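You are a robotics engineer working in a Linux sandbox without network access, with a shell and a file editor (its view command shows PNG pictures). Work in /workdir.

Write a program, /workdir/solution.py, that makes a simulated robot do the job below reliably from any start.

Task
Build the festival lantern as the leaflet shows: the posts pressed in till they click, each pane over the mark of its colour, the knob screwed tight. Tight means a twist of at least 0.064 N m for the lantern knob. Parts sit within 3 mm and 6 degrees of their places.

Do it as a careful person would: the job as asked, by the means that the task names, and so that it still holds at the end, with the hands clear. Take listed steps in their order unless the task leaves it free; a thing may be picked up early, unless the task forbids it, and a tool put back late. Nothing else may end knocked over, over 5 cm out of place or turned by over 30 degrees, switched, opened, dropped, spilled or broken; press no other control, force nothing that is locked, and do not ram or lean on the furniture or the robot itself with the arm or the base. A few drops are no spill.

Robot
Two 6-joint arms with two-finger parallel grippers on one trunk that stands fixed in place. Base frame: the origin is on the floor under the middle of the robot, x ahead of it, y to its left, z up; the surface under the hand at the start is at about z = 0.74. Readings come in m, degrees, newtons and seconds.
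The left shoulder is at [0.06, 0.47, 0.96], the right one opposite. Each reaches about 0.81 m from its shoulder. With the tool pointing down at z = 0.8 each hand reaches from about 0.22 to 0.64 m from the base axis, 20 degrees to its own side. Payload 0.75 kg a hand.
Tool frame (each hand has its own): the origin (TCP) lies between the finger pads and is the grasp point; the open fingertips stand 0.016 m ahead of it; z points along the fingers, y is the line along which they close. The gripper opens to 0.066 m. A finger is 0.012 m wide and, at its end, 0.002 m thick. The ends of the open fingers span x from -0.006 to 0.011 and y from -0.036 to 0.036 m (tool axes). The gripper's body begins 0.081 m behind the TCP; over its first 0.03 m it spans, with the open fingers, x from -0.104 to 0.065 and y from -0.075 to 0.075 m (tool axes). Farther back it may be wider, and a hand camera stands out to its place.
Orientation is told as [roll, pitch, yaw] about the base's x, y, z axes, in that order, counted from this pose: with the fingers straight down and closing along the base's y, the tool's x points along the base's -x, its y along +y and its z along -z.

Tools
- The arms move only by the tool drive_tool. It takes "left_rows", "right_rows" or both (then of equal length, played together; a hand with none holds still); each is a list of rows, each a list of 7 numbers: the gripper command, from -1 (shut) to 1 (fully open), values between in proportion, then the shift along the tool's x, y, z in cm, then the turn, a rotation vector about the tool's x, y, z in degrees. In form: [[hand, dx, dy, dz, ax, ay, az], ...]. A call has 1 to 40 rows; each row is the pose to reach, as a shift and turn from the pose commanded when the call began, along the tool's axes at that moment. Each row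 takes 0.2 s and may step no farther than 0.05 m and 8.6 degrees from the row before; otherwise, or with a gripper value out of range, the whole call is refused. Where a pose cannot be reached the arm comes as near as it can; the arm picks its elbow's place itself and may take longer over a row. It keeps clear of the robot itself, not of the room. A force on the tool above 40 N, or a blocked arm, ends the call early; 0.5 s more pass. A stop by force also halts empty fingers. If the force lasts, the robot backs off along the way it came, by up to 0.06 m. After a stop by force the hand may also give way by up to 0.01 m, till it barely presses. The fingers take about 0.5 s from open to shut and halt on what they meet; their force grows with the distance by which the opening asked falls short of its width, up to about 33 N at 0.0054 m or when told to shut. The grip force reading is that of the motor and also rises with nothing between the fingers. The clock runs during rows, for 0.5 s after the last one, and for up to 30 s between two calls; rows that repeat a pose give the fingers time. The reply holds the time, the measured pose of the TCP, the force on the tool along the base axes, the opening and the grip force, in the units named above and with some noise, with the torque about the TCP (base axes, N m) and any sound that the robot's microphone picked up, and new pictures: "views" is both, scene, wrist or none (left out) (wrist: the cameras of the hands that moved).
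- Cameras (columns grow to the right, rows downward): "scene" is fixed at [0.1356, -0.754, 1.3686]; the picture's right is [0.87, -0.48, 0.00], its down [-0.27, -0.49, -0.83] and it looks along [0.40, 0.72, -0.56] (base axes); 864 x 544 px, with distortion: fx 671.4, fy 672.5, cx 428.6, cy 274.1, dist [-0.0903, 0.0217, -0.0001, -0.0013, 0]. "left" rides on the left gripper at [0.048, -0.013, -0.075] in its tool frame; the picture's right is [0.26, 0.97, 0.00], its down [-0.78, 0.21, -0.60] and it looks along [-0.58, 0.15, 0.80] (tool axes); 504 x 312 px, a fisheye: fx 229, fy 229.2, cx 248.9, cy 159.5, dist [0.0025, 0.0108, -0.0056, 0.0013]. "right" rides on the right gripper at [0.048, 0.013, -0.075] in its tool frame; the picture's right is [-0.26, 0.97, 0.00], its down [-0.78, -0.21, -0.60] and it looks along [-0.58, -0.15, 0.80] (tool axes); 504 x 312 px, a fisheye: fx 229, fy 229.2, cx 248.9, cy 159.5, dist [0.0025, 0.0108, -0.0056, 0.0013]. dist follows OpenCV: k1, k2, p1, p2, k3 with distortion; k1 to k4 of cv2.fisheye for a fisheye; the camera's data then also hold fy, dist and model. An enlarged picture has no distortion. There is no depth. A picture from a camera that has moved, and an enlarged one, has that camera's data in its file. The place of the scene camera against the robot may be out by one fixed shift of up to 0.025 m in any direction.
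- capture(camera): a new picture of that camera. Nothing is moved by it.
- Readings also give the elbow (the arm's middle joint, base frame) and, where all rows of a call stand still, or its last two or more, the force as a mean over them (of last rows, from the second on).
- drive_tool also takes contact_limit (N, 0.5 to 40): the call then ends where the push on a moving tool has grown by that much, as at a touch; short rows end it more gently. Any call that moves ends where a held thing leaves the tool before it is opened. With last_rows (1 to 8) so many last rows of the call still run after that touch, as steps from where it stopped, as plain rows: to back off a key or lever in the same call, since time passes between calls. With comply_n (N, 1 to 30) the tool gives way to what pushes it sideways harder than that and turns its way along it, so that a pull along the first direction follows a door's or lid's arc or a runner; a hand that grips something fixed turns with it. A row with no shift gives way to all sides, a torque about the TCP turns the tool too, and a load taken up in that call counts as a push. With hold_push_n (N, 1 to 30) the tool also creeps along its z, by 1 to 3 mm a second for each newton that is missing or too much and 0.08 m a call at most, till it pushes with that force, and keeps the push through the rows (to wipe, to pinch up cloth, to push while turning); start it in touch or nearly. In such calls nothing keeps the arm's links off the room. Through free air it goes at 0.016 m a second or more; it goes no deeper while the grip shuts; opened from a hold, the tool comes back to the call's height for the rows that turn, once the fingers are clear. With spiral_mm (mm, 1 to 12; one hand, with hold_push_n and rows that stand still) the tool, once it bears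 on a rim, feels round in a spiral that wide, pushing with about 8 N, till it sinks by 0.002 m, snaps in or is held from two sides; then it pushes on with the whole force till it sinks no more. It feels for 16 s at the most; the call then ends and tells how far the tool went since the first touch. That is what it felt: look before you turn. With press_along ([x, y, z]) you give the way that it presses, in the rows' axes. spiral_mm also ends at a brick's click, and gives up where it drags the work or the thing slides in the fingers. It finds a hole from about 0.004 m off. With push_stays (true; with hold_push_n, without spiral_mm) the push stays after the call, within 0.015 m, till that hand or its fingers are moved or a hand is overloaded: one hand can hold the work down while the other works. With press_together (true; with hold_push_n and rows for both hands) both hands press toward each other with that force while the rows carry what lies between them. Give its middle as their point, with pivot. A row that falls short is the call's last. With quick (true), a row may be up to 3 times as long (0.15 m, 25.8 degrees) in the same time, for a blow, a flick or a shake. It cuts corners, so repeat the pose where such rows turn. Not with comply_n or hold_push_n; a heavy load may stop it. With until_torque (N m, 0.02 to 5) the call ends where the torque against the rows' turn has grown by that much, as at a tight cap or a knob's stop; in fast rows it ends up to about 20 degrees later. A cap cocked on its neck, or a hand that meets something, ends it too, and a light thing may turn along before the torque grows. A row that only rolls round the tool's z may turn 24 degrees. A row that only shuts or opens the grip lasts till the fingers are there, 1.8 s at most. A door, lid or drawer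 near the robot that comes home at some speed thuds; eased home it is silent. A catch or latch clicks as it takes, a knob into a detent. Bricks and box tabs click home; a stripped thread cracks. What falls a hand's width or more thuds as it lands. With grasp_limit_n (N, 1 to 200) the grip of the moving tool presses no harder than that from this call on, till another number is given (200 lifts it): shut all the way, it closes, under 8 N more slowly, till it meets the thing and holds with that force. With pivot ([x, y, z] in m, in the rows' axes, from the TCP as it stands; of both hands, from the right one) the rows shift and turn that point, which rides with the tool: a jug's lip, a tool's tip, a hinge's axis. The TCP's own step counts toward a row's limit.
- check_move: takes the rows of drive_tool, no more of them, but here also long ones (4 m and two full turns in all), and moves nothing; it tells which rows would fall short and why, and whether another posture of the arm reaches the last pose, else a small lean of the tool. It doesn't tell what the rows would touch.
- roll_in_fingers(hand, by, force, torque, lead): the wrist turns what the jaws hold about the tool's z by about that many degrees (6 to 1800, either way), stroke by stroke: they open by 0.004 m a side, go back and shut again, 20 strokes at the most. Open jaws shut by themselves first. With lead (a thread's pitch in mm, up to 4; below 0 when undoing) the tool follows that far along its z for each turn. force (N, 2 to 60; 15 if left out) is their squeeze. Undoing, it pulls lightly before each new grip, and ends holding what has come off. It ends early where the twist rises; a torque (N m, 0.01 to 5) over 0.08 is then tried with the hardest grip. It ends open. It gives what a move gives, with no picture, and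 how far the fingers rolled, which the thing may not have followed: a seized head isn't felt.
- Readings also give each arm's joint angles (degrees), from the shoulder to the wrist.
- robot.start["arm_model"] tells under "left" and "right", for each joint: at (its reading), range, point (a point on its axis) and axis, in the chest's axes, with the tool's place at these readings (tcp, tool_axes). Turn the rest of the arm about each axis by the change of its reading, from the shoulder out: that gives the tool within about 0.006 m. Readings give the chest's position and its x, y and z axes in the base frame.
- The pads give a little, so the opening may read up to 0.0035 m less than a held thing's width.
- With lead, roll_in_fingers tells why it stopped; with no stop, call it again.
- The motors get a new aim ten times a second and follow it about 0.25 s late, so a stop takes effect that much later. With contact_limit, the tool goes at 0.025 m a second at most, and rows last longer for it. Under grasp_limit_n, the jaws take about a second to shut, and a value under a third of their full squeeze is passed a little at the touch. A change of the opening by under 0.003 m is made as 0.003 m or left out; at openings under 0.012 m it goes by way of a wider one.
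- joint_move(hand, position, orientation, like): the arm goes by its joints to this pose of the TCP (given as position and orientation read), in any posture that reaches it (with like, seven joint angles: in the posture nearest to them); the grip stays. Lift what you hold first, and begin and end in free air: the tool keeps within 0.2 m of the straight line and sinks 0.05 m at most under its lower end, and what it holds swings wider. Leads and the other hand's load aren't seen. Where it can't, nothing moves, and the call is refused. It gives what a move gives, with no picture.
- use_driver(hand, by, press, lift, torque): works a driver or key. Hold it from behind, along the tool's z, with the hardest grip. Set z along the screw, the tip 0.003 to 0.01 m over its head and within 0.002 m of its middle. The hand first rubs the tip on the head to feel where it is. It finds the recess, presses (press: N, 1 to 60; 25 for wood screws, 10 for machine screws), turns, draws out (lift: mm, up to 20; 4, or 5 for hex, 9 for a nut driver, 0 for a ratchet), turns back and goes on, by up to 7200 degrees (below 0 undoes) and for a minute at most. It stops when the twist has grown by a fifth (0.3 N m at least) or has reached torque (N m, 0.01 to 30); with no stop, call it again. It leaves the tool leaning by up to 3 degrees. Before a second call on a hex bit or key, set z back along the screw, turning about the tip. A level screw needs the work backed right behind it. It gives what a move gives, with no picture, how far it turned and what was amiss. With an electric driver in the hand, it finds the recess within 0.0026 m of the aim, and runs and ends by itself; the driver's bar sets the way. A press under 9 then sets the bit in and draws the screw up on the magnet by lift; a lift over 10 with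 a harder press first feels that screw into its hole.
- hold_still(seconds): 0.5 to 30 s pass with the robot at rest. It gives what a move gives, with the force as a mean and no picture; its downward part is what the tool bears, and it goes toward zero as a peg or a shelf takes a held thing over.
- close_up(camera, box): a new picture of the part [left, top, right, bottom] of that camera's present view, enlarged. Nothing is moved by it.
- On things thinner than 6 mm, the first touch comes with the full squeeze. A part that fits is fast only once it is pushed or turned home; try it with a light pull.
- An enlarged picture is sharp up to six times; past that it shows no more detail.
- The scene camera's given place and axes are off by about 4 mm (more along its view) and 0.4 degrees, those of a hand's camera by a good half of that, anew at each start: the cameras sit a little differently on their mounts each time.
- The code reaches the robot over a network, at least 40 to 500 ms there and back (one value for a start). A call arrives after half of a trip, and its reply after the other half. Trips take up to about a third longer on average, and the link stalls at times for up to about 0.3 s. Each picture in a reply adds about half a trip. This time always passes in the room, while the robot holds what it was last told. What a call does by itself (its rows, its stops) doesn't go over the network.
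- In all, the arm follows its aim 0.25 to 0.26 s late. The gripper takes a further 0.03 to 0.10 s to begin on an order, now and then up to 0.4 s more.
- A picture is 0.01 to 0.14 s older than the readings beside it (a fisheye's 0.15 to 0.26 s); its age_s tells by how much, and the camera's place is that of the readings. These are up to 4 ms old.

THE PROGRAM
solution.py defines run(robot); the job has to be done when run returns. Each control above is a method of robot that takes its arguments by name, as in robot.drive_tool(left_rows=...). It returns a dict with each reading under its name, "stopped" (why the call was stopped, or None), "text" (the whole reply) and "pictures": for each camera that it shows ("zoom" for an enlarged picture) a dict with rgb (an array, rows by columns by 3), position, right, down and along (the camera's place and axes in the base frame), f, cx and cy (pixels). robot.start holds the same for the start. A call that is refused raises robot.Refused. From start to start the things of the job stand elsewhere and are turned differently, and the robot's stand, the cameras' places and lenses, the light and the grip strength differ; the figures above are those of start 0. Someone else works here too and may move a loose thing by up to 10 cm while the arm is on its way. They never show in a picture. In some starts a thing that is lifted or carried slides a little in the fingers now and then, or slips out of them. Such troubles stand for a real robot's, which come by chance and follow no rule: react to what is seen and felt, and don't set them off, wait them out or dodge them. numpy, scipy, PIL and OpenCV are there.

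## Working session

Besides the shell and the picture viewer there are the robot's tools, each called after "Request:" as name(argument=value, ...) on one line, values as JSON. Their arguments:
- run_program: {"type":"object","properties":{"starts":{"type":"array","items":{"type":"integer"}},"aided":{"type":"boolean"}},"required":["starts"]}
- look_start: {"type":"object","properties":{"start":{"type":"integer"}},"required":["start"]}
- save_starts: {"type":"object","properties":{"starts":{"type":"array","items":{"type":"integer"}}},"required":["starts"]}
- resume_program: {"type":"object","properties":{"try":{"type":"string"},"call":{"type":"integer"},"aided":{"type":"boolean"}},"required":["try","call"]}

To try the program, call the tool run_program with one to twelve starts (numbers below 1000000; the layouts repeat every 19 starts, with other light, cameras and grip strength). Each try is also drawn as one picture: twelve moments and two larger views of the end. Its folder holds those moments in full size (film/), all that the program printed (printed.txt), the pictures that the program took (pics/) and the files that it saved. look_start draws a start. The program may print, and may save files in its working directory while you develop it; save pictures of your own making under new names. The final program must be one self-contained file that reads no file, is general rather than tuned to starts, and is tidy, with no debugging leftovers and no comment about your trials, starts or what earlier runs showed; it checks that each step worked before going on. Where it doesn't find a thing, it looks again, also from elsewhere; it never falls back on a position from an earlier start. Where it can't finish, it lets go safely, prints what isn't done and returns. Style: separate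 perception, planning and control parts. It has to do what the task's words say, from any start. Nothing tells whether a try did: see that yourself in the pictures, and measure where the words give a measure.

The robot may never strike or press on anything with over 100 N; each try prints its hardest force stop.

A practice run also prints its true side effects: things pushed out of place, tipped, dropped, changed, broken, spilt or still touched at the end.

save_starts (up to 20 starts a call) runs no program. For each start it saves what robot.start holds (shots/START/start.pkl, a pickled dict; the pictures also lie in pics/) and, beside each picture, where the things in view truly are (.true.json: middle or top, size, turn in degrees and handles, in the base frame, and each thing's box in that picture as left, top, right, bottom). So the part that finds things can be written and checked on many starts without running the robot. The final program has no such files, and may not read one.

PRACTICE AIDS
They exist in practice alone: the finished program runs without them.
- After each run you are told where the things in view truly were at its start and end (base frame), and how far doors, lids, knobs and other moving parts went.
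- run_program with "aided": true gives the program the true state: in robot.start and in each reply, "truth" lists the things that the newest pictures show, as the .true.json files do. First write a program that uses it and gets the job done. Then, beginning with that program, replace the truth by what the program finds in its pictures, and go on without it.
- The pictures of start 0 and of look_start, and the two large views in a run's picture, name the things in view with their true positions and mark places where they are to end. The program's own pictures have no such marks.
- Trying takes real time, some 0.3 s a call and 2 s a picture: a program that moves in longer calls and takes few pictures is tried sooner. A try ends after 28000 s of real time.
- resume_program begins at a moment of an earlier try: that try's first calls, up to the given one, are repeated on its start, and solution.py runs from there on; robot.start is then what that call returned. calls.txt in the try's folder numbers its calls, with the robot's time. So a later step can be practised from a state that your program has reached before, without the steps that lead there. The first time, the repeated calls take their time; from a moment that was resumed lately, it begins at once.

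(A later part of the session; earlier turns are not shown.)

View /workdir/tmp/m0.png

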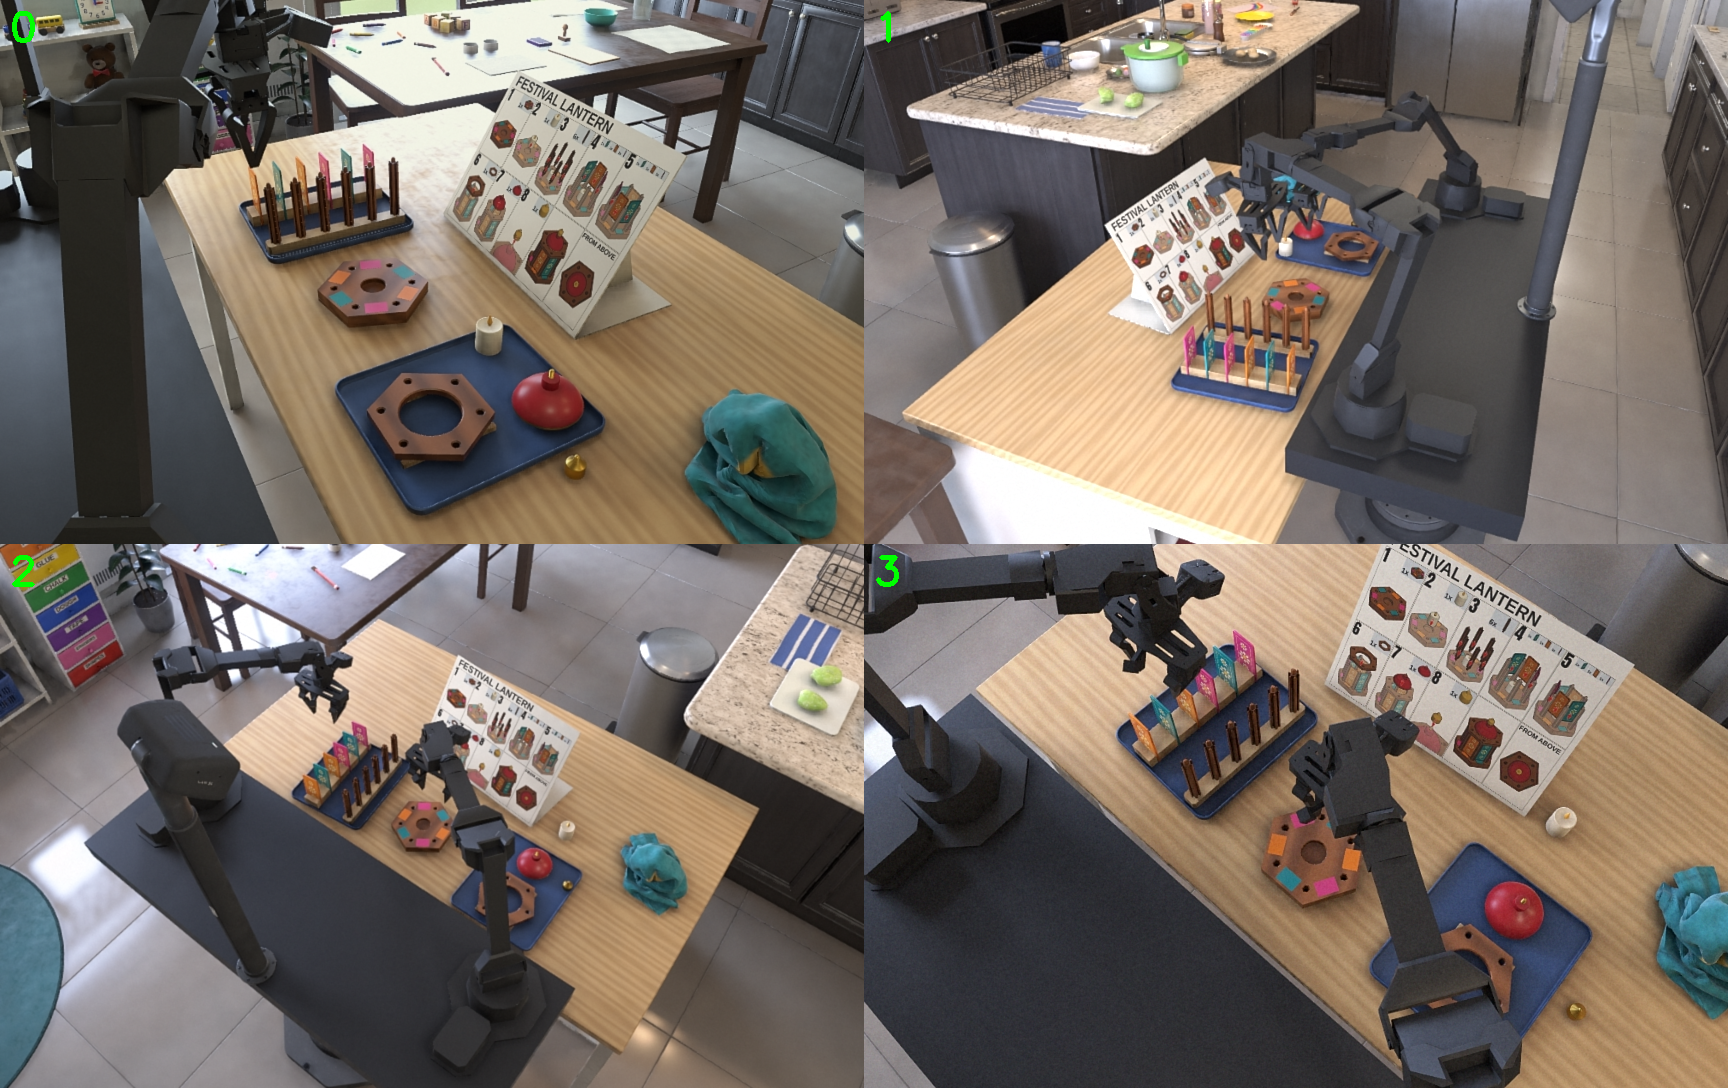

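View /workdir/tmp/m1.png

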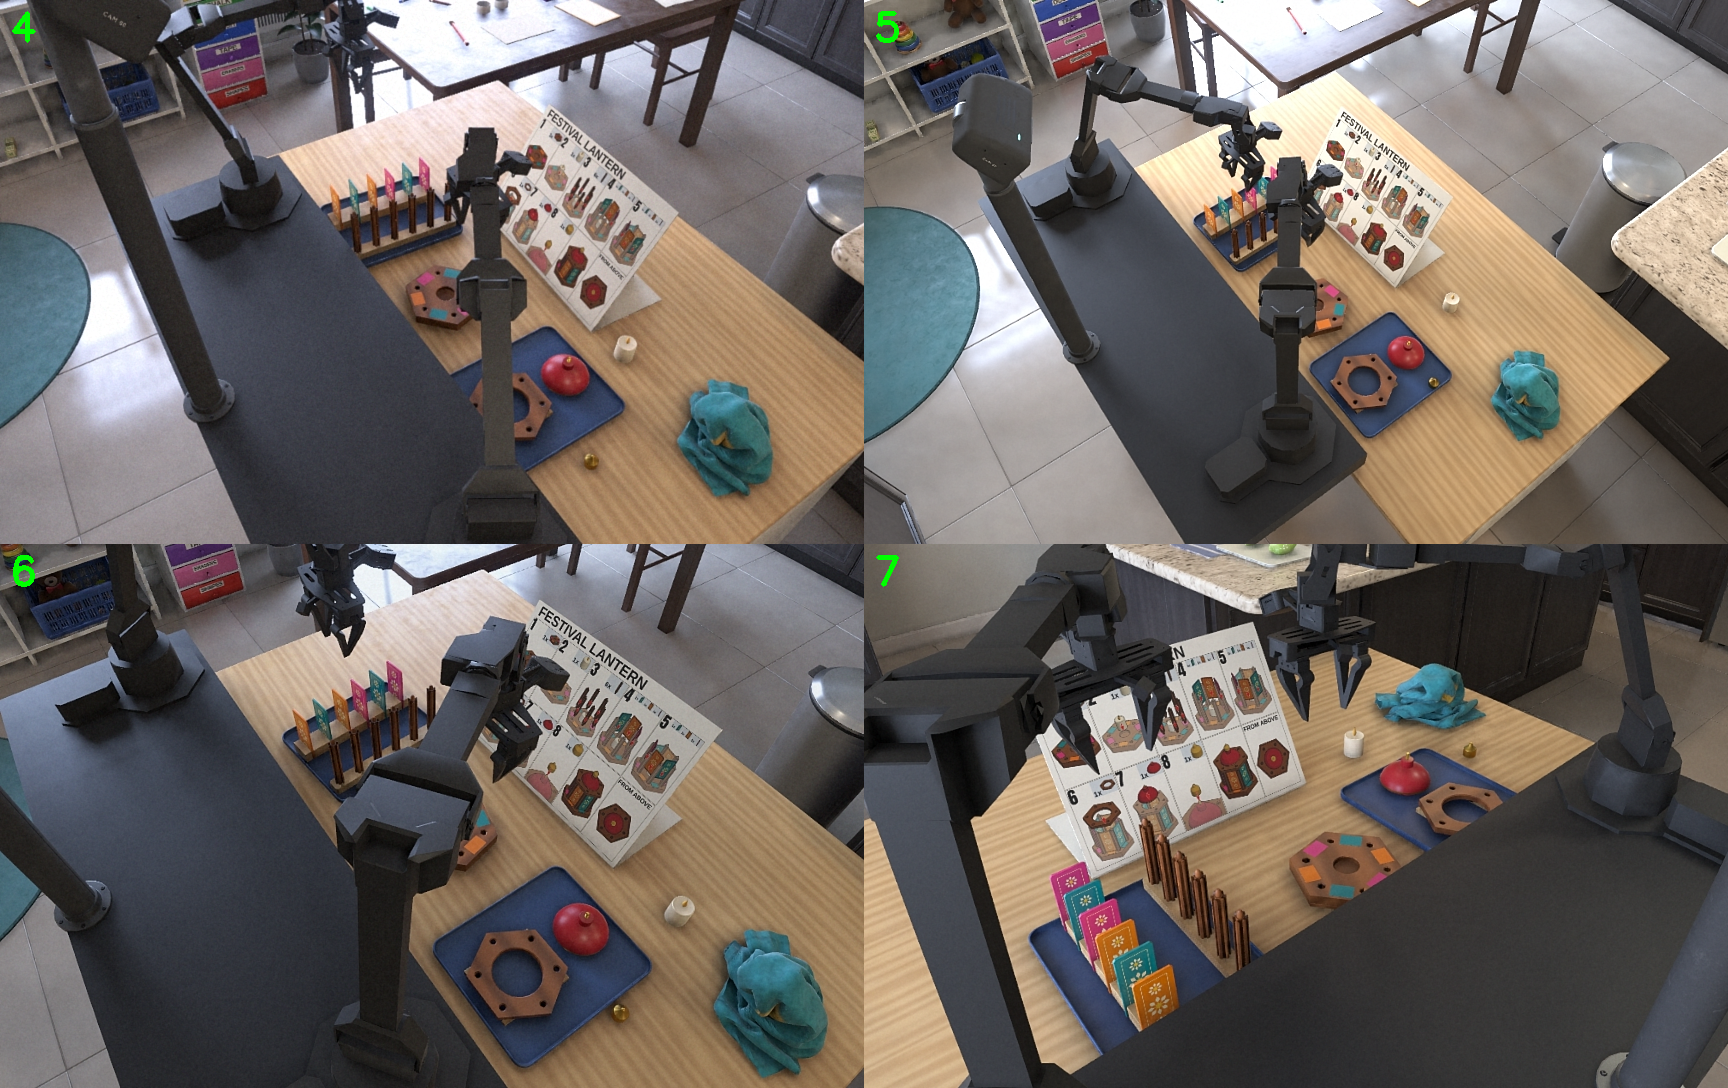

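```bash
cd /workdir; python3 -c "
import json,pickle
for i in range(19):
    T={}
    for c in ['scene','left','right']:
        for t in json.load(open(f'/workdir/shots/{i}/pics/000_{c}.true.json'))['things']:
            T[(t['name'],tuple(t['centre']))]=t
    d=pickle.load(open(f'/workdir/shots/{i}/start.pkl','rb'))
    print('==',i,d['pictures']['scene']['position'],d['left_position'],d['right_position'],d['chest position'], d['chest axes'][0])
    posts=[t for k,t in sorted(T.items()) if 'post' in k[0]]
    panes=sorted([t for k,t in sorted(T.items()) if 'pane' in k[0]],key=lambda t:t['centre'][0])
    print('   posts',len(posts),posts[0]['centre'],posts[-1]['centre'],[p['yaw'] for p in posts],posts[0]['size'])
    print('   panes',''.join(p['name'][0] for p in panes),panes[0]['centre'],panes[-1]['centre'],panes[0]['yaw'],panes[0]['size'])
    for k,t in sorted(T.items()):
        if 'post' in k[0] or 'pane' in k[0]: continue
        print('  ',t['name'],t['centre'],t['size'],t['yaw'],t['foot_top_z'], {a:b for a,b in t.items() if a not in ('name','centre','size','yaw','foot_top_z','box','tilt')})
" > tmp/truth.txt; cat tmp/truth.txt
```

```text
== 0 [ 0.1356 -0.754   1.3686] [0.4039, 0.3953, 0.9877] [0.2855, -0.0383, 1.069] [-0.0001, -0.0, 0.96] [1.0, -0.0002, 0.0]
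   posts 6 [0.373, 0.253, 0.81] [0.603, 0.246, 0.81] [-92.0, -92.0, -92.0, -92.0, -92.0, -92.0] [0.017, 0.019, 0.129]
   panes otoptp [0.376, 0.373, 0.796] [0.606, 0.366, 0.796] -92.0 [0.051, 0.003, 0.104]
   electric candle [0.555, -0.152, 0.773] [0.038, 0.038, 0.058] -90.0 [0.744, 0.802] {}
   lantern base [0.466, 0.046, 0.751] [0.176, 0.152, 0.022] -140.0 [0.74, 0.762] {}
   lantern crown ring [0.412, -0.24, 0.757] [0.16, 0.139, 0.011] -90.0 [0.752, 0.763] {}
   lantern dome [0.556, -0.291, 0.776] [0.092, 0.092, 0.065] 67.0 [0.744, 0.809] {}
== 1 [-0.1514  1.3727  1.7486] [0.3134, 0.3448, 1.0856] [0.3517, -0.0106, 0.9541] [-0.0002, 0.0003, 0.96] [1.0, -0.0002, 0.0]
   posts 6 [0.273, 0.241, 0.81] [0.501, 0.263, 0.81] [-84.0, -84.0, -84.0, -84.0, -84.0, -84.0] [0.017, 0.019, 0.129]
   panes otoptp [0.261, 0.36, 0.796] [0.49, 0.383, 0.796] -84.0 [0.051, 0.003, 0.104]
   electric candle [0.48, -0.152, 0.773] [0.038, 0.038, 0.058] 18.0 [0.744, 0.802] {}
   lantern base [0.367, 0.059, 0.751] [0.176, 0.152, 0.022] 34.0 [0.74, 0.762] {}
   lantern crown ring [0.312, -0.24, 0.757] [0.16, 0.139, 0.011] -90.0 [0.752, 0.763] {}
   lantern dome [0.457, -0.282, 0.777] [0.092, 0.092, 0.065] 27.0 [0.743, 0.811] {}
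== 2 [-0.4633 -0.676   2.2664] [0.3791, 0.2934, 0.9821] [0.3386, -0.0976, 0.9902] [0.0001, 0.0001, 0.96] [1.0, -0.0002, 0.0]
   posts 6 [0.274, 0.147, 0.81] [0.503, 0.168, 0.81] [-85.0, -85.0, -85.0, -85.0, -85.0, -85.0] [0.017, 0.019, 0.129]
   panes otoptp [0.263, 0.266, 0.796] [0.492, 0.288, 0.796] -85.0 [0.051, 0.003, 0.104]
   electric candle [0.586, -0.356, 0.769] [0.038, 0.038, 0.058] -114.0 [0.74, 0.798] {}
   lantern base [0.372, -0.033, 0.751] [0.176, 0.152, 0.022] -175.0 [0.74, 0.762] {}
   lantern crown ring [0.312, -0.34, 0.757] [0.16, 0.139, 0.011] -90.0 [0.752, 0.763] {}
   lantern dome [0.448, -0.34, 0.776] [0.092, 0.092, 0.065] -90.0 [0.744, 0.809] {}
== 3 [ 0.0454 -0.2171  1.772 ] [0.3472, 0.2735, 0.9953] [0.351, -0.0302, 0.9548] [-0.0001, -0.0, 0.9598] [1.0, -0.0002, 0.0]
   posts 6 [0.313, 0.22, 0.81] [0.543, 0.206, 0.81] [-94.0, -94.0, -94.0, -94.0, -94.0, -94.0] [0.017, 0.019, 0.129]
   panes otoptp [0.321, 0.34, 0.796] [0.55, 0.325, 0.796] -94.0 [0.051, 0.003, 0.104]
   electric candle [0.669, -0.266, 0.769] [0.038, 0.038, 0.058] 64.0 [0.74, 0.798] {}
   lantern base [0.363, 0.005, 0.751] [0.176, 0.152, 0.022] 29.0 [0.74, 0.762] {}
   lantern crown ring [0.362, -0.29, 0.757] [0.16, 0.139, 0.011] -90.0 [0.752, 0.763] {}
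   lantern dome [0.498, -0.29, 0.776] [0.092, 0.092, 0.065] -90.0 [0.744, 0.809] {}
== 4 [-0.2408 -0.7555  1.8291] [0.3075, 0.4234, 1.0871] [0.3516, 0.0205, 0.9541] [0.0, -0.0001, 0.9602] [1.0, 0.0, 0.0]
   posts 6 [0.217, 0.27, 0.81] [0.447, 0.252, 0.81] [-94.0, -94.0, -94.0, -94.0, -94.0, -94.0] [0.017, 0.019, 0.129]
   panes otoptp [0.226, 0.39, 0.796] [0.456, 0.372, 0.796] -94.0 [0.051, 0.003, 0.104]
   electric candle [0.535, -0.259, 0.769] [0.038, 0.038, 0.058] 61.0 [0.74, 0.798] {}
   lantern base [0.314, 0.054, 0.751] [0.176, 0.152, 0.022] -107.0 [0.74, 0.762] {}
   lantern crown ring [0.262, -0.24, 0.757] [0.16, 0.139, 0.011] -90.0 [0.752, 0.763] {}
   lantern dome [0.398, -0.24, 0.776] [0.092, 0.092, 0.065] -90.0 [0.744, 0.809] {}
== 5 [-0.2718 -0.9354  2.2633] [0.3364, 0.104, 0.9843] [0.2996, -0.1864, 1.0842] [0.0, -0.0002, 0.9599] [1.0, -0.0002, 0.0]
   posts 6 [0.271, 0.058, 0.81] [0.501, 0.066, 0.81] [-88.0, -88.0, -88.0, -88.0, -88.0, -88.0] [0.017, 0.019, 0.129]
   panes otoptp [0.267, 0.178, 0.796] [0.497, 0.186, 0.796] -88.0 [0.051, 0.003, 0.104]
   electric candle [0.64, -0.401, 0.769] [0.038, 0.038, 0.058] -81.0 [0.74, 0.798] {}
   lantern base [0.35, -0.199, 0.751] [0.176, 0.152, 0.022] -19.0 [0.74, 0.762] {}
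   lantern crown ring [0.312, -0.44, 0.757] [0.16, 0.139, 0.011] -90.0 [0.752, 0.763] {}
   lantern dome [0.448, -0.44, 0.776] [0.092, 0.092, 0.065] -90.0 [0.744, 0.809] {}
== 6 [-0.0072 -0.6432  1.6396] [0.3357, 0.1087, 1.0399] [0.3864, -0.221, 1.009] [0.0001, -0.0, 0.9599] [1.0, 0.0, 0.0]
   posts 6 [0.274, 0.056, 0.81] [0.503, 0.077, 0.81] [-85.0, -85.0, -85.0, -85.0, -85.0, -85.0] [0.017, 0.019, 0.129]
   panes otoptp [0.263, 0.175, 0.796] [0.492, 0.197, 0.796] -85.0 [0.051, 0.003, 0.104]
   electric candle [0.604, -0.514, 0.769] [0.038, 0.038, 0.058] -167.0 [0.74, 0.798] {}
   lantern base [0.387, -0.153, 0.751] [0.176, 0.152, 0.022] 13.0 [0.74, 0.762] {}
   lantern crown ring [0.312, -0.44, 0.757] [0.16, 0.139, 0.011] -90.0 [0.752, 0.763] {}
   lantern dome [0.448, -0.44, 0.776] [0.092, 0.092, 0.065] -90.0 [0.744, 0.809] {}
== 7 [-0.2566  0.4746  1.4289] [0.3581, 0.2154, 1.0513] [0.344, -0.0759, 1.0156] [-0.0001, 0.0001, 0.9599] [1.0, -0.0002, 0.0]
   posts 6 [0.22, 0.162, 0.81] [0.45, 0.153, 0.81] [-92.0, -92.0, -92.0, -92.0, -92.0, -92.0] [0.017, 0.019, 0.129]
   panes otoptp [0.225, 0.282, 0.796] [0.455, 0.273, 0.796] -92.0 [0.051, 0.003, 0.104]
   electric candle [0.54, -0.349, 0.769] [0.038, 0.038, 0.058] -47.0 [0.74, 0.798] {}
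   lantern base [0.289, -0.085, 0.751] [0.176, 0.152, 0.022] -21.0 [0.74, 0.762] {}
   lantern crown ring [0.262, -0.34, 0.757] [0.16, 0.139, 0.011] -90.0 [0.752, 0.763] {}
   lantern dome [0.398, -0.34, 0.776] [0.092, 0.092, 0.065] -90.0 [0.744, 0.809] {}
== 8 [-0.1525 -1.0062  2.1423] [0.3141, 0.277, 1.0853] [0.3515, 0.0188, 0.9543] [-0.0001, 0.0002, 0.9598] [1.0, -0.0002, 0.0]
   posts 6 [0.314, 0.294, 0.81] [0.544, 0.298, 0.81] [-89.0, -89.0, -89.0, -89.0, -89.0, -89.0] [0.017, 0.019, 0.129]
   panes otoptp [0.312, 0.414, 0.796] [0.542, 0.418, 0.796] -89.0 [0.051, 0.003, 0.104]
   electric candle [0.666, -0.153, 0.769] [0.038, 0.038, 0.058] -180.0 [0.74, 0.798] {}
   lantern base [0.404, 0.092, 0.751] [0.176, 0.152, 0.022] 29.0 [0.74, 0.762] {}
   lantern crown ring [0.362, -0.19, 0.757] [0.16, 0.139, 0.011] -90.0 [0.752, 0.763] {}
   lantern dome [0.376, -0.371, 0.772] [0.092, 0.092, 0.065] -40.0 [0.74, 0.805] {}
== 9 [-1.0652 -1.4569  2.0243] [0.3298, 0.1235, 0.9872] [0.2752, -0.0864, 1.0812] [0.0001, -0.0, 0.9599] [1.0, -0.0002, 0.0]
   posts 6 [0.218, 0.105, 0.81] [0.448, 0.096, 0.81] [-92.0, -92.0, -92.0, -92.0, -92.0, -92.0] [0.017, 0.019, 0.129]
   panes otoptp [0.223, 0.225, 0.796] [0.453, 0.216, 0.796] -92.0 [0.051, 0.003, 0.104]
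   electric candle [0.483, -0.266, 0.769] [0.038, 0.038, 0.058] 124.0 [0.74, 0.798] {}
   lantern base [0.282, -0.071, 0.751] [0.176, 0.152, 0.022] 20.0 [0.74, 0.762] {}
   lantern crown ring [0.262, -0.39, 0.757] [0.16, 0.139, 0.011] -90.0 [0.752, 0.763] {}
   lantern dome [0.398, -0.39, 0.776] [0.092, 0.092, 0.065] -90.0 [0.744, 0.809] {}
== 10 [-0.1102  0.424   1.6022] [0.4294, 0.3211, 0.9823] [0.348, -0.0548, 1.032] [0.0, -0.0001, 0.96] [1.0, -0.0002, 0.0]
   posts 6 [0.261, 0.197, 0.81] [0.491, 0.188, 0.81] [-92.0, -92.0, -92.0, -92.0, -92.0, -92.0] [0.017, 0.019, 0.129]
   panes otoptp [0.266, 0.317, 0.796] [0.495, 0.308, 0.796] -92.0 [0.051, 0.003, 0.104]
   electric candle [0.536, -0.252, 0.769] [0.038, 0.038, 0.058] 10.0 [0.74, 0.798] {}
   lantern base [0.301, -0.003, 0.751] [0.176, 0.152, 0.022] -170.0 [0.74, 0.762] {}
   lantern crown ring [0.312, -0.29, 0.757] [0.16, 0.139, 0.011] -90.0 [0.752, 0.763] {}
   lantern dome [0.456, -0.365, 0.777] [0.092, 0.092, 0.065] 155.0 [0.743, 0.811] {}
== 11 [-0.2346  0.397   1.913 ] [0.4217, 0.3045, 1.0613] [0.3421, -0.082, 1.0206] [0.0, -0.0, 0.9601] [1.0, -0.0002, 0.0]
   posts 6 [0.266, 0.134, 0.81] [0.494, 0.165, 0.81] [-82.0, -82.0, -82.0, -82.0, -82.0, -82.0] [0.017, 0.019, 0.129]
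   panes otoptp [0.25, 0.253, 0.796] [0.478, 0.284, 0.796] -82.0 [0.051, 0.003, 0.104]
   electric candle [0.455, -0.252, 0.773] [0.038, 0.038, 0.058] -90.0 [0.744, 0.802] {}
   lantern base [0.378, -0.059, 0.751] [0.176, 0.152, 0.022] -171.0 [0.74, 0.762] {}
   lantern crown ring [0.312, -0.34, 0.757] [0.16, 0.139, 0.011] -90.0 [0.752, 0.763] {}
   lantern dome [0.448, -0.34, 0.776] [0.092, 0.092, 0.065] -90.0 [0.744, 0.809] {}
== 12 [-0.013  -0.0268  2.3162] [0.3234, 0.7176, 0.9864] [0.3156, -0.1582, 1.0746] [-0.0, 0.0, 0.9597] [1.0, -0.0002, 0.0]
   posts 6 [0.373, 0.093, 0.81] [0.603, 0.092, 0.81] [-90.0, -90.0, -90.0, -90.0, -90.0, -90.0] [0.017, 0.019, 0.129]
   panes otoptp [0.374, 0.213, 0.796] [0.604, 0.212, 0.796] -90.0 [0.051, 0.003, 0.104]
   electric candle [0.678, -0.467, 0.769] [0.038, 0.038, 0.058] 171.0 [0.74, 0.798] {}
   lantern base [0.454, -0.102, 0.751] [0.176, 0.152, 0.022] -122.0 [0.74, 0.762] {}
   lantern crown ring [0.412, -0.39, 0.757] [0.16, 0.139, 0.011] -90.0 [0.752, 0.763] {}
   lantern dome [0.548, -0.39, 0.776] [0.092, 0.092, 0.065] -90.0 [0.744, 0.809] {}
== 13 [ 0.1487 -0.819   1.385 ] [0.4109, 0.2544, 0.9958] [0.349, -0.0426, 0.9552] [-0.0, -0.0002, 0.96] [1.0, 0.0, 0.0]
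   posts 6 [0.33, 0.18, 0.81] [0.56, 0.189, 0.81] [-88.0, -88.0, -88.0, -88.0, -88.0, -88.0] [0.017, 0.019, 0.129]
   panes otoptp [0.326, 0.3, 0.796] [0.555, 0.309, 0.796] -88.0 [0.051, 0.003, 0.104]
   electric candle [0.583, -0.184, 0.769] [0.038, 0.038, 0.058] -52.0 [0.74, 0.798] {}
   lantern base [0.363, -0.008, 0.751] [0.176, 0.152, 0.022] 40.0 [0.74, 0.762] {}
   lantern crown ring [0.362, -0.29, 0.757] [0.16, 0.139, 0.011] -90.0 [0.752, 0.763] {}
   lantern dome [0.506, -0.304, 0.776] [0.092, 0.092, 0.065] 168.0 [0.744, 0.809] {}
== 14 [1.1000e-03 3.9740e-01 1.6477e+00] [0.4233, 0.3602, 1.0479] [0.2831, -0.0543, 1.0688] [0.0001, 0.0001, 0.96] [1.0, -0.0002, 0.0]
   posts 6 [0.308, 0.217, 0.81] [0.535, 0.183, 0.81] [-99.0, -99.0, -99.0, -99.0, -99.0, -99.0] [0.017, 0.019, 0.129]
   panes otoptp [0.325, 0.336, 0.796] [0.553, 0.301, 0.796] -99.0 [0.051, 0.003, 0.104]
   electric candle [0.686, -0.346, 0.769] [0.038, 0.038, 0.058] 154.0 [0.74, 0.798] {}
   lantern base [0.425, -0.002, 0.751] [0.176, 0.152, 0.022] 30.0 [0.74, 0.762] {}
   lantern crown ring [0.362, -0.29, 0.757] [0.16, 0.139, 0.011] -90.0 [0.752, 0.763] {}
   lantern dome [0.498, -0.29, 0.776] [0.092, 0.092, 0.065] -90.0 [0.744, 0.809] {}
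== 15 [-0.2413 -0.8531  2.1973] [0.3414, 0.3403, 0.9787] [0.351, -0.0218, 0.9549] [0.0001, -0.0001, 0.9599] [1.0, -0.0002, 0.0]
   posts 6 [0.327, 0.285, 0.81] [0.555, 0.254, 0.81] [-98.0, -98.0, -98.0, -98.0, -98.0, -98.0] [0.017, 0.019, 0.129]
   panes otoptp [0.343, 0.404, 0.796] [0.571, 0.373, 0.796] -98.0 [0.051, 0.003, 0.104]
   electric candle [0.58, -0.139, 0.769] [0.038, 0.038, 0.058] -96.0 [0.74, 0.798] {}
   lantern base [0.446, 0.049, 0.751] [0.176, 0.152, 0.022] 176.0 [0.74, 0.762] {}
   lantern crown ring [0.362, -0.24, 0.757] [0.16, 0.139, 0.011] -90.0 [0.752, 0.763] {}
   lantern dome [0.498, -0.24, 0.776] [0.092, 0.092, 0.065] -90.0 [0.744, 0.809] {}
== 16 [ 0.0394 -0.9203  1.3721] [0.3082, 0.1732, 1.0547] [0.2788, -0.0749, 1.074] [0.0001, 0.0001, 0.9599] [1.0, 0.0, 0.0]
   posts 6 [0.222, 0.181, 0.81] [0.451, 0.161, 0.81] [-95.0, -95.0, -95.0, -95.0, -95.0, -95.0] [0.017, 0.019, 0.129]
   panes otoptp [0.232, 0.3, 0.796] [0.461, 0.28, 0.796] -95.0 [0.051, 0.003, 0.104]
   electric candle [0.484, -0.224, 0.769] [0.038, 0.038, 0.058] -169.0 [0.74, 0.798] {}
   lantern base [0.274, -0.092, 0.751] [0.176, 0.152, 0.022] 178.0 [0.74, 0.762] {}
   lantern crown ring [0.262, -0.34, 0.757] [0.16, 0.139, 0.011] -90.0 [0.752, 0.763] {}
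   lantern dome [0.333, -0.512, 0.772] [0.092, 0.092, 0.065] 87.0 [0.74, 0.805] {}
== 17 [ 0.0108 -0.2296  1.8224] [0.3488, 0.2292, 1.0249] [0.3304, -0.1204, 1.0104] [-0.0003, 0.0001, 0.96] [1.0, -0.0002, 0.0]
   posts 6 [0.214, 0.152, 0.81] [0.443, 0.133, 0.81] [-95.0, -95.0, -95.0, -95.0, -95.0, -95.0] [0.017, 0.019, 0.129]
   panes otoptp [0.224, 0.271, 0.796] [0.453, 0.253, 0.796] -95.0 [0.051, 0.003, 0.104]
   electric candle [0.397, -0.257, 0.773] [0.038, 0.038, 0.058] -108.0 [0.744, 0.802] {}
   lantern base [0.355, -0.099, 0.751] [0.176, 0.152, 0.022] 87.0 [0.74, 0.762] {}
   lantern crown ring [0.262, -0.34, 0.757] [0.16, 0.139, 0.011] -90.0 [0.752, 0.763] {}
   lantern dome [0.41, -0.365, 0.777] [0.092, 0.092, 0.065] 117.0 [0.743, 0.812] {}
== 18 [-0.2526 -1.0316  2.2555] [0.2704, 0.1027, 1.0581] [0.3906, -0.2131, 0.989] [-0.0002, -0.0001, 0.9601] [1.0, -0.0002, 0.0]
   posts 6 [0.25, 0.045, 0.81] [0.48, 0.045, 0.81] [-90.0, -90.0, -90.0, -90.0, -90.0, -90.0] [0.017, 0.019, 0.129]
   panes otoptp [0.25, 0.165, 0.796] [0.48, 0.165, 0.796] -90.0 [0.051, 0.003, 0.104]
   electric candle [0.58, -0.4, 0.769] [0.038, 0.038, 0.058] 96.0 [0.74, 0.798] {}
   lantern base [0.366, -0.164, 0.751] [0.176, 0.152, 0.022] -58.0 [0.74, 0.762] {}
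   lantern crown ring [0.312, -0.44, 0.757] [0.16, 0.139, 0.011] -90.0 [0.752, 0.763] {}
   lantern dome [0.448, -0.44, 0.776] [0.092, 0.092, 0.065] -90.0 [0.744, 0.809] {}
```

View /workdir/tmp/m2.png

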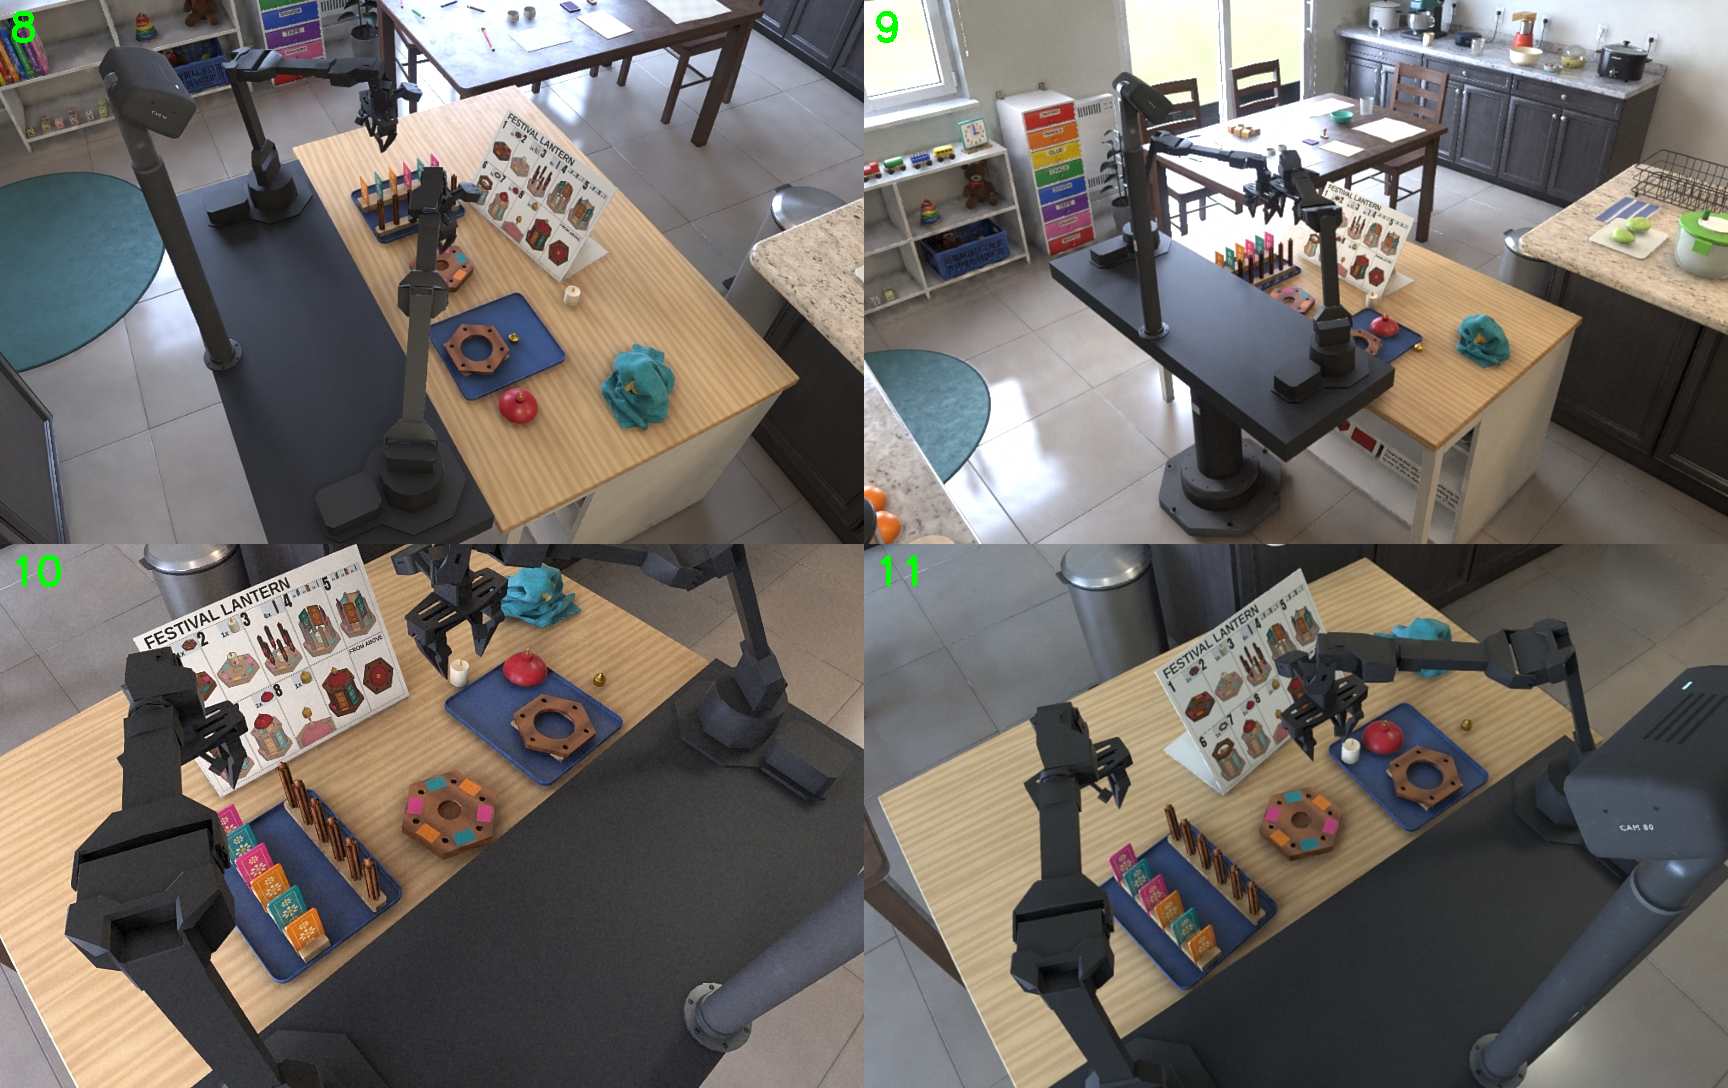

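View /workdir/tmp/m3.png

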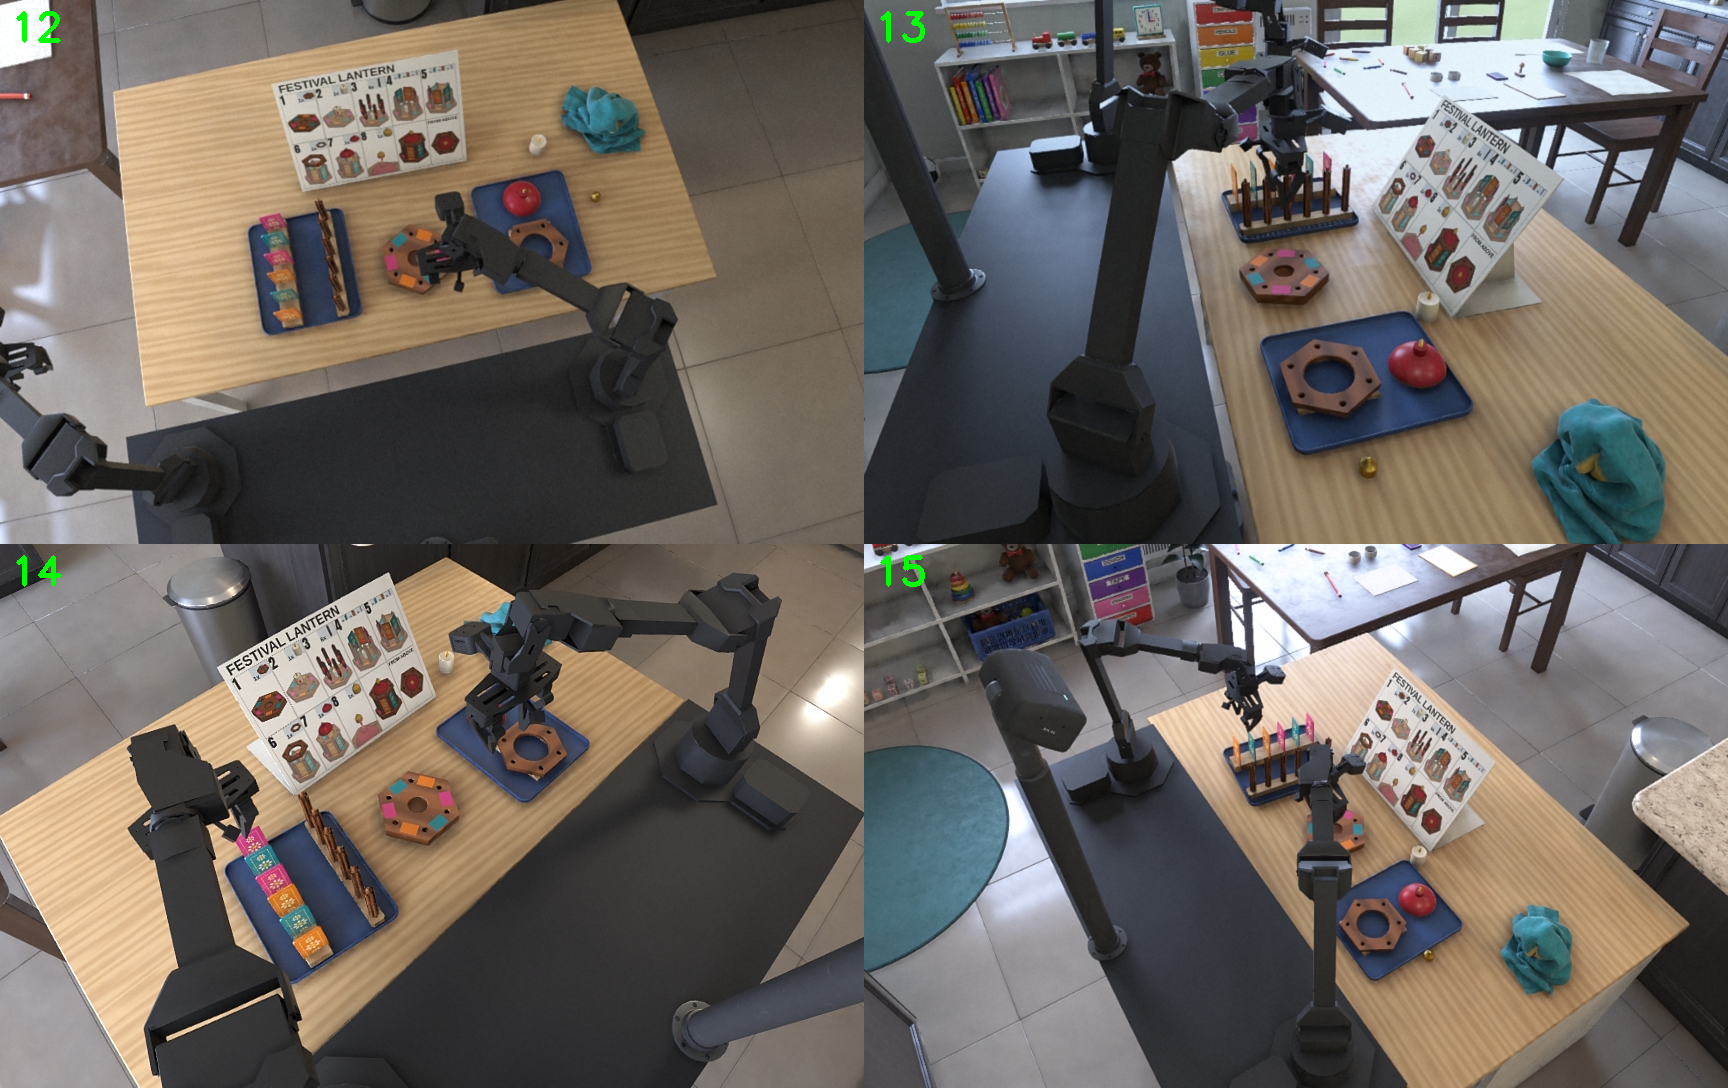

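```bash
cd /workdir; cat > solution.py <<'EOF'
import numpy as np, cv2, pickle
def run(robot):
    print(robot.start.get('truth'))
    for i,box in enumerate([(440,60,700,230),(440,150,700,345),(230,135,420,270),(310,250,440,335),(355,360,505,470),(500,360,610,490),(465,305,515,365)]):
        r=robot.close_up(camera='scene',box=list(box))
        p=r['pictures']['zoom']
        print({k:(v if k!='rgb' else v.shape) for k,v in p.items()}, r['t'] if 't' in r else None)
        if i==0: print(r.keys(), r['text'])
    for box in [(90,0,200,110),(10,10,120,125),(180,20,290,130)]:
        r=robot.close_up(camera='left',box=list(box))
        p=r['pictures']['zoom']
        print({k:(v if k!='rgb' else v.shape) for k,v in p.items()})
    print(r['text'])
    r=robot.drive_tool(left_rows=[[1,0,0,1,0,0,0]]*3)
    print(r.keys()); print(r['text'])
    r=robot.check_move(left_rows=[[1,0,0,1,0,0,0],[1,-60,0,1,0,0,0]])
    print(r.keys()); print(r['text'])
    r=robot.capture(camera='left')
    print(r.keys()); print(r['text'])
    print(r.get('truth'))
EOF
```

```text
(no output)
```

Request:
run_program(starts=[0], aided=true)

```text
start 0: the program ran to its end; ended at 3 s after 13 calls; force stops 0; side effects: none; picture: runs/002_start0/film.png
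truly, at the start (base frame, m): lantern base middle [0.466, 0.046, 0.751], turned -140.0 degrees; electric candle middle [0.555, -0.152, 0.773], turned -90.0 degrees; pink lantern pane middle [0.514, 0.369, 0.796], turned -92.0 degrees; orange lantern pane middle [0.376, 0.373, 0.796], turned -92.0 degrees; teal lantern pane middle [0.56, 0.367, 0.796], turned -92.0 degrees; pink lantern pane middle [0.606, 0.366, 0.796], turned -92.0 degrees; orange lantern pane middle [0.468, 0.37, 0.796], turned -92.0 degrees; teal lantern pane middle [0.422, 0.371, 0.796], turned -92.0 degrees; lantern crown ring middle [0.412, -0.24, 0.757], turned -90.0 degrees; lantern dome middle [0.556, -0.291, 0.776], turned 67.0 degrees; lantern post middle [0.373, 0.253, 0.81], turned -92.0 degrees; lantern post middle [0.419, 0.251, 0.81], turned -92.0 degrees; lantern post middle [0.465, 0.25, 0.81], turned -92.0 degrees; lantern post middle [0.511, 0.249, 0.81], turned -92.0 degrees; lantern post middle [0.557, 0.247, 0.81], turned -92.0 degrees; lantern post middle [0.603, 0.246, 0.81], turned -92.0 degrees
truly, at the end (base frame, m): lantern base middle [0.466, 0.046, 0.751], turned -140.0 degrees; electric candle middle [0.555, -0.152, 0.773], turned -90.0 degrees; pink lantern pane middle [0.514, 0.369, 0.796], turned -92.0 degrees; orange lantern pane middle [0.376, 0.373, 0.796], turned -92.0 degrees; teal lantern pane middle [0.56, 0.367, 0.796], turned -92.0 degrees; pink lantern pane middle [0.606, 0.366, 0.796], turned -92.0 degrees; orange lantern pane middle [0.468, 0.37, 0.796], turned -92.0 degrees; teal lantern pane middle [0.422, 0.371, 0.796], turned -92.0 degrees; lantern crown ring middle [0.412, -0.24, 0.757], turned -90.0 degrees; lantern dome middle [0.556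, -0.291, 0.776], turned 67.0 degrees; lantern post middle [0.373, 0.253, 0.81], turned -92.0 degrees; lantern post middle [0.419, 0.251, 0.81], turned -92.0 degrees; lantern post middle [0.465, 0.25, 0.81], turned -92.0 degrees; lantern post middle [0.511, 0.249, 0.81], turned -92.0 degrees; lantern post middle [0.557, 0.247, 0.81], turned -92.0 degrees; lantern post middle [0.603, 0.246, 0.81], turned -92.0 degrees
by 0.382 m and 0.0 degrees; no clear posture reaches the last pose from here)
dict_keys(['stopped', 'text', 'taken', 'truth', 'pictures'])
taken
[{'name': 'lantern base', 'centre': [0.466, 0.046, 0.751], 'size': [0.176, 0.152, 0.022], 'yaw': -140.0, 'tilt': 0, 'foot_top_z': [0.74, 0.762]}, {'name': 'electric candle', 'centre': [0.555, -0.152, 0.773], 'size': [0.038, 0.038, 0.058], 'yaw': -90.0, 'tilt': 0, 'foot_top_z': [0.744, 0.802]}, {'name': 'pink lantern pane', 'centre': [0.514, 0.369, 0.796], 'size': [0.051, 0.003, 0.104], 'yaw': -92.0, 'tilt': 0, 'foot_top_z': [0.744, 0.848]}, {'name': 'orange lantern pane', 'centre': [0.376, 0.373, 0.796], 'size': [0.051, 0.003, 0.104], 'yaw': -92.0, 'tilt': 0, 'foot_top_z': [0.744, 0.848]}, {'name': 'teal lantern pane', 'centre': [0.56, 0.367, 0.796], 'size': [0.051, 0.003, 0.104], 'yaw': -92.0, 'tilt': 0, 'foot_top_z': [0.744, 0.848]}, {'name': 'pink lantern pane', 'centre': [0.606, 0.366, 0.796], 'size': [0.051, 0.003, 0.104], 'yaw': -92.0, 'tilt': 0, 'foot_top_z': [0.744, 0.848]}, {'name': 'orange lantern pane', 'centre': [0.468, 0.37, 0.796], 'size': [0.051, 0.003, 0.104], 'yaw': -92.0, 'tilt': 0, 'foot_top_z': [0.744, 0.848]}, {'name': 'teal lantern pane', 'centre': [0.422, 0.371, 0.796], 'size': [0.051, 0.003, 0.104], 'yaw': -92.0, 'tilt': 0, 'foot_top_z': [0.744, 0.848]}, {'name': 'lantern crown ring', 'centre':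 [0.412, -0.24, 0.757], 'size': [0.16, 0.139, 0.011], 'yaw': -90.0, 'tilt': 0, 'foot_top_z': [0.752, 0.763]}, {'name': 'lantern dome', 'centre': [0.556, -0.291, 0.776], 'size': [0.092, 0.092, 0.065], 'yaw': 67.0, 'tilt': 0, 'foot_top_z': [0.744, 0.809]}, {'name': 'lantern post', 'centre': [0.373, 0.253, 0.81], 'size': [0.017, 0.019, 0.129], 'yaw': -92.0, 'tilt': 0, 'foot_top_z': [0.746, 0.875]}, {'name': 'lantern post', 'centre': [0.419, 0.251, 0.81], 'size': [0.017, 0.019, 0.129], 'yaw': -92.0, 'tilt': 0, 'foot_top_z': [0.746, 0.875]}, {'name': 'lantern post', 'centre': [0.465, 0.25, 0.81], 'size': [0.017, 0.019, 0.129], 'yaw': -92.0, 'tilt': 0, 'foot_top_z': [0.746, 0.875]}, {'name': 'lantern post', 'centre': [0.511, 0.249, 0.81], 'size': [0.017, 0.019, 0.129], 'yaw': -92.0, 'tilt': 0, 'foot_top_z': [0.746, 0.875]}, {'name': 'lantern post', 'centre': [0.557, 0.247, 0.81], 'size': [0.017, 0.019, 0.129], 'yaw': -92.0, 'tilt': 0, 'foot_top_z': [0.746, 0.875]}, {'name': 'lantern post', 'centre': [0.603, 0.246, 0.81], 'size': [0.017, 0.019, 0.129], 'yaw': -92.0, 'tilt': 0, 'foot_top_z': [0.746, 0.875]}]
```

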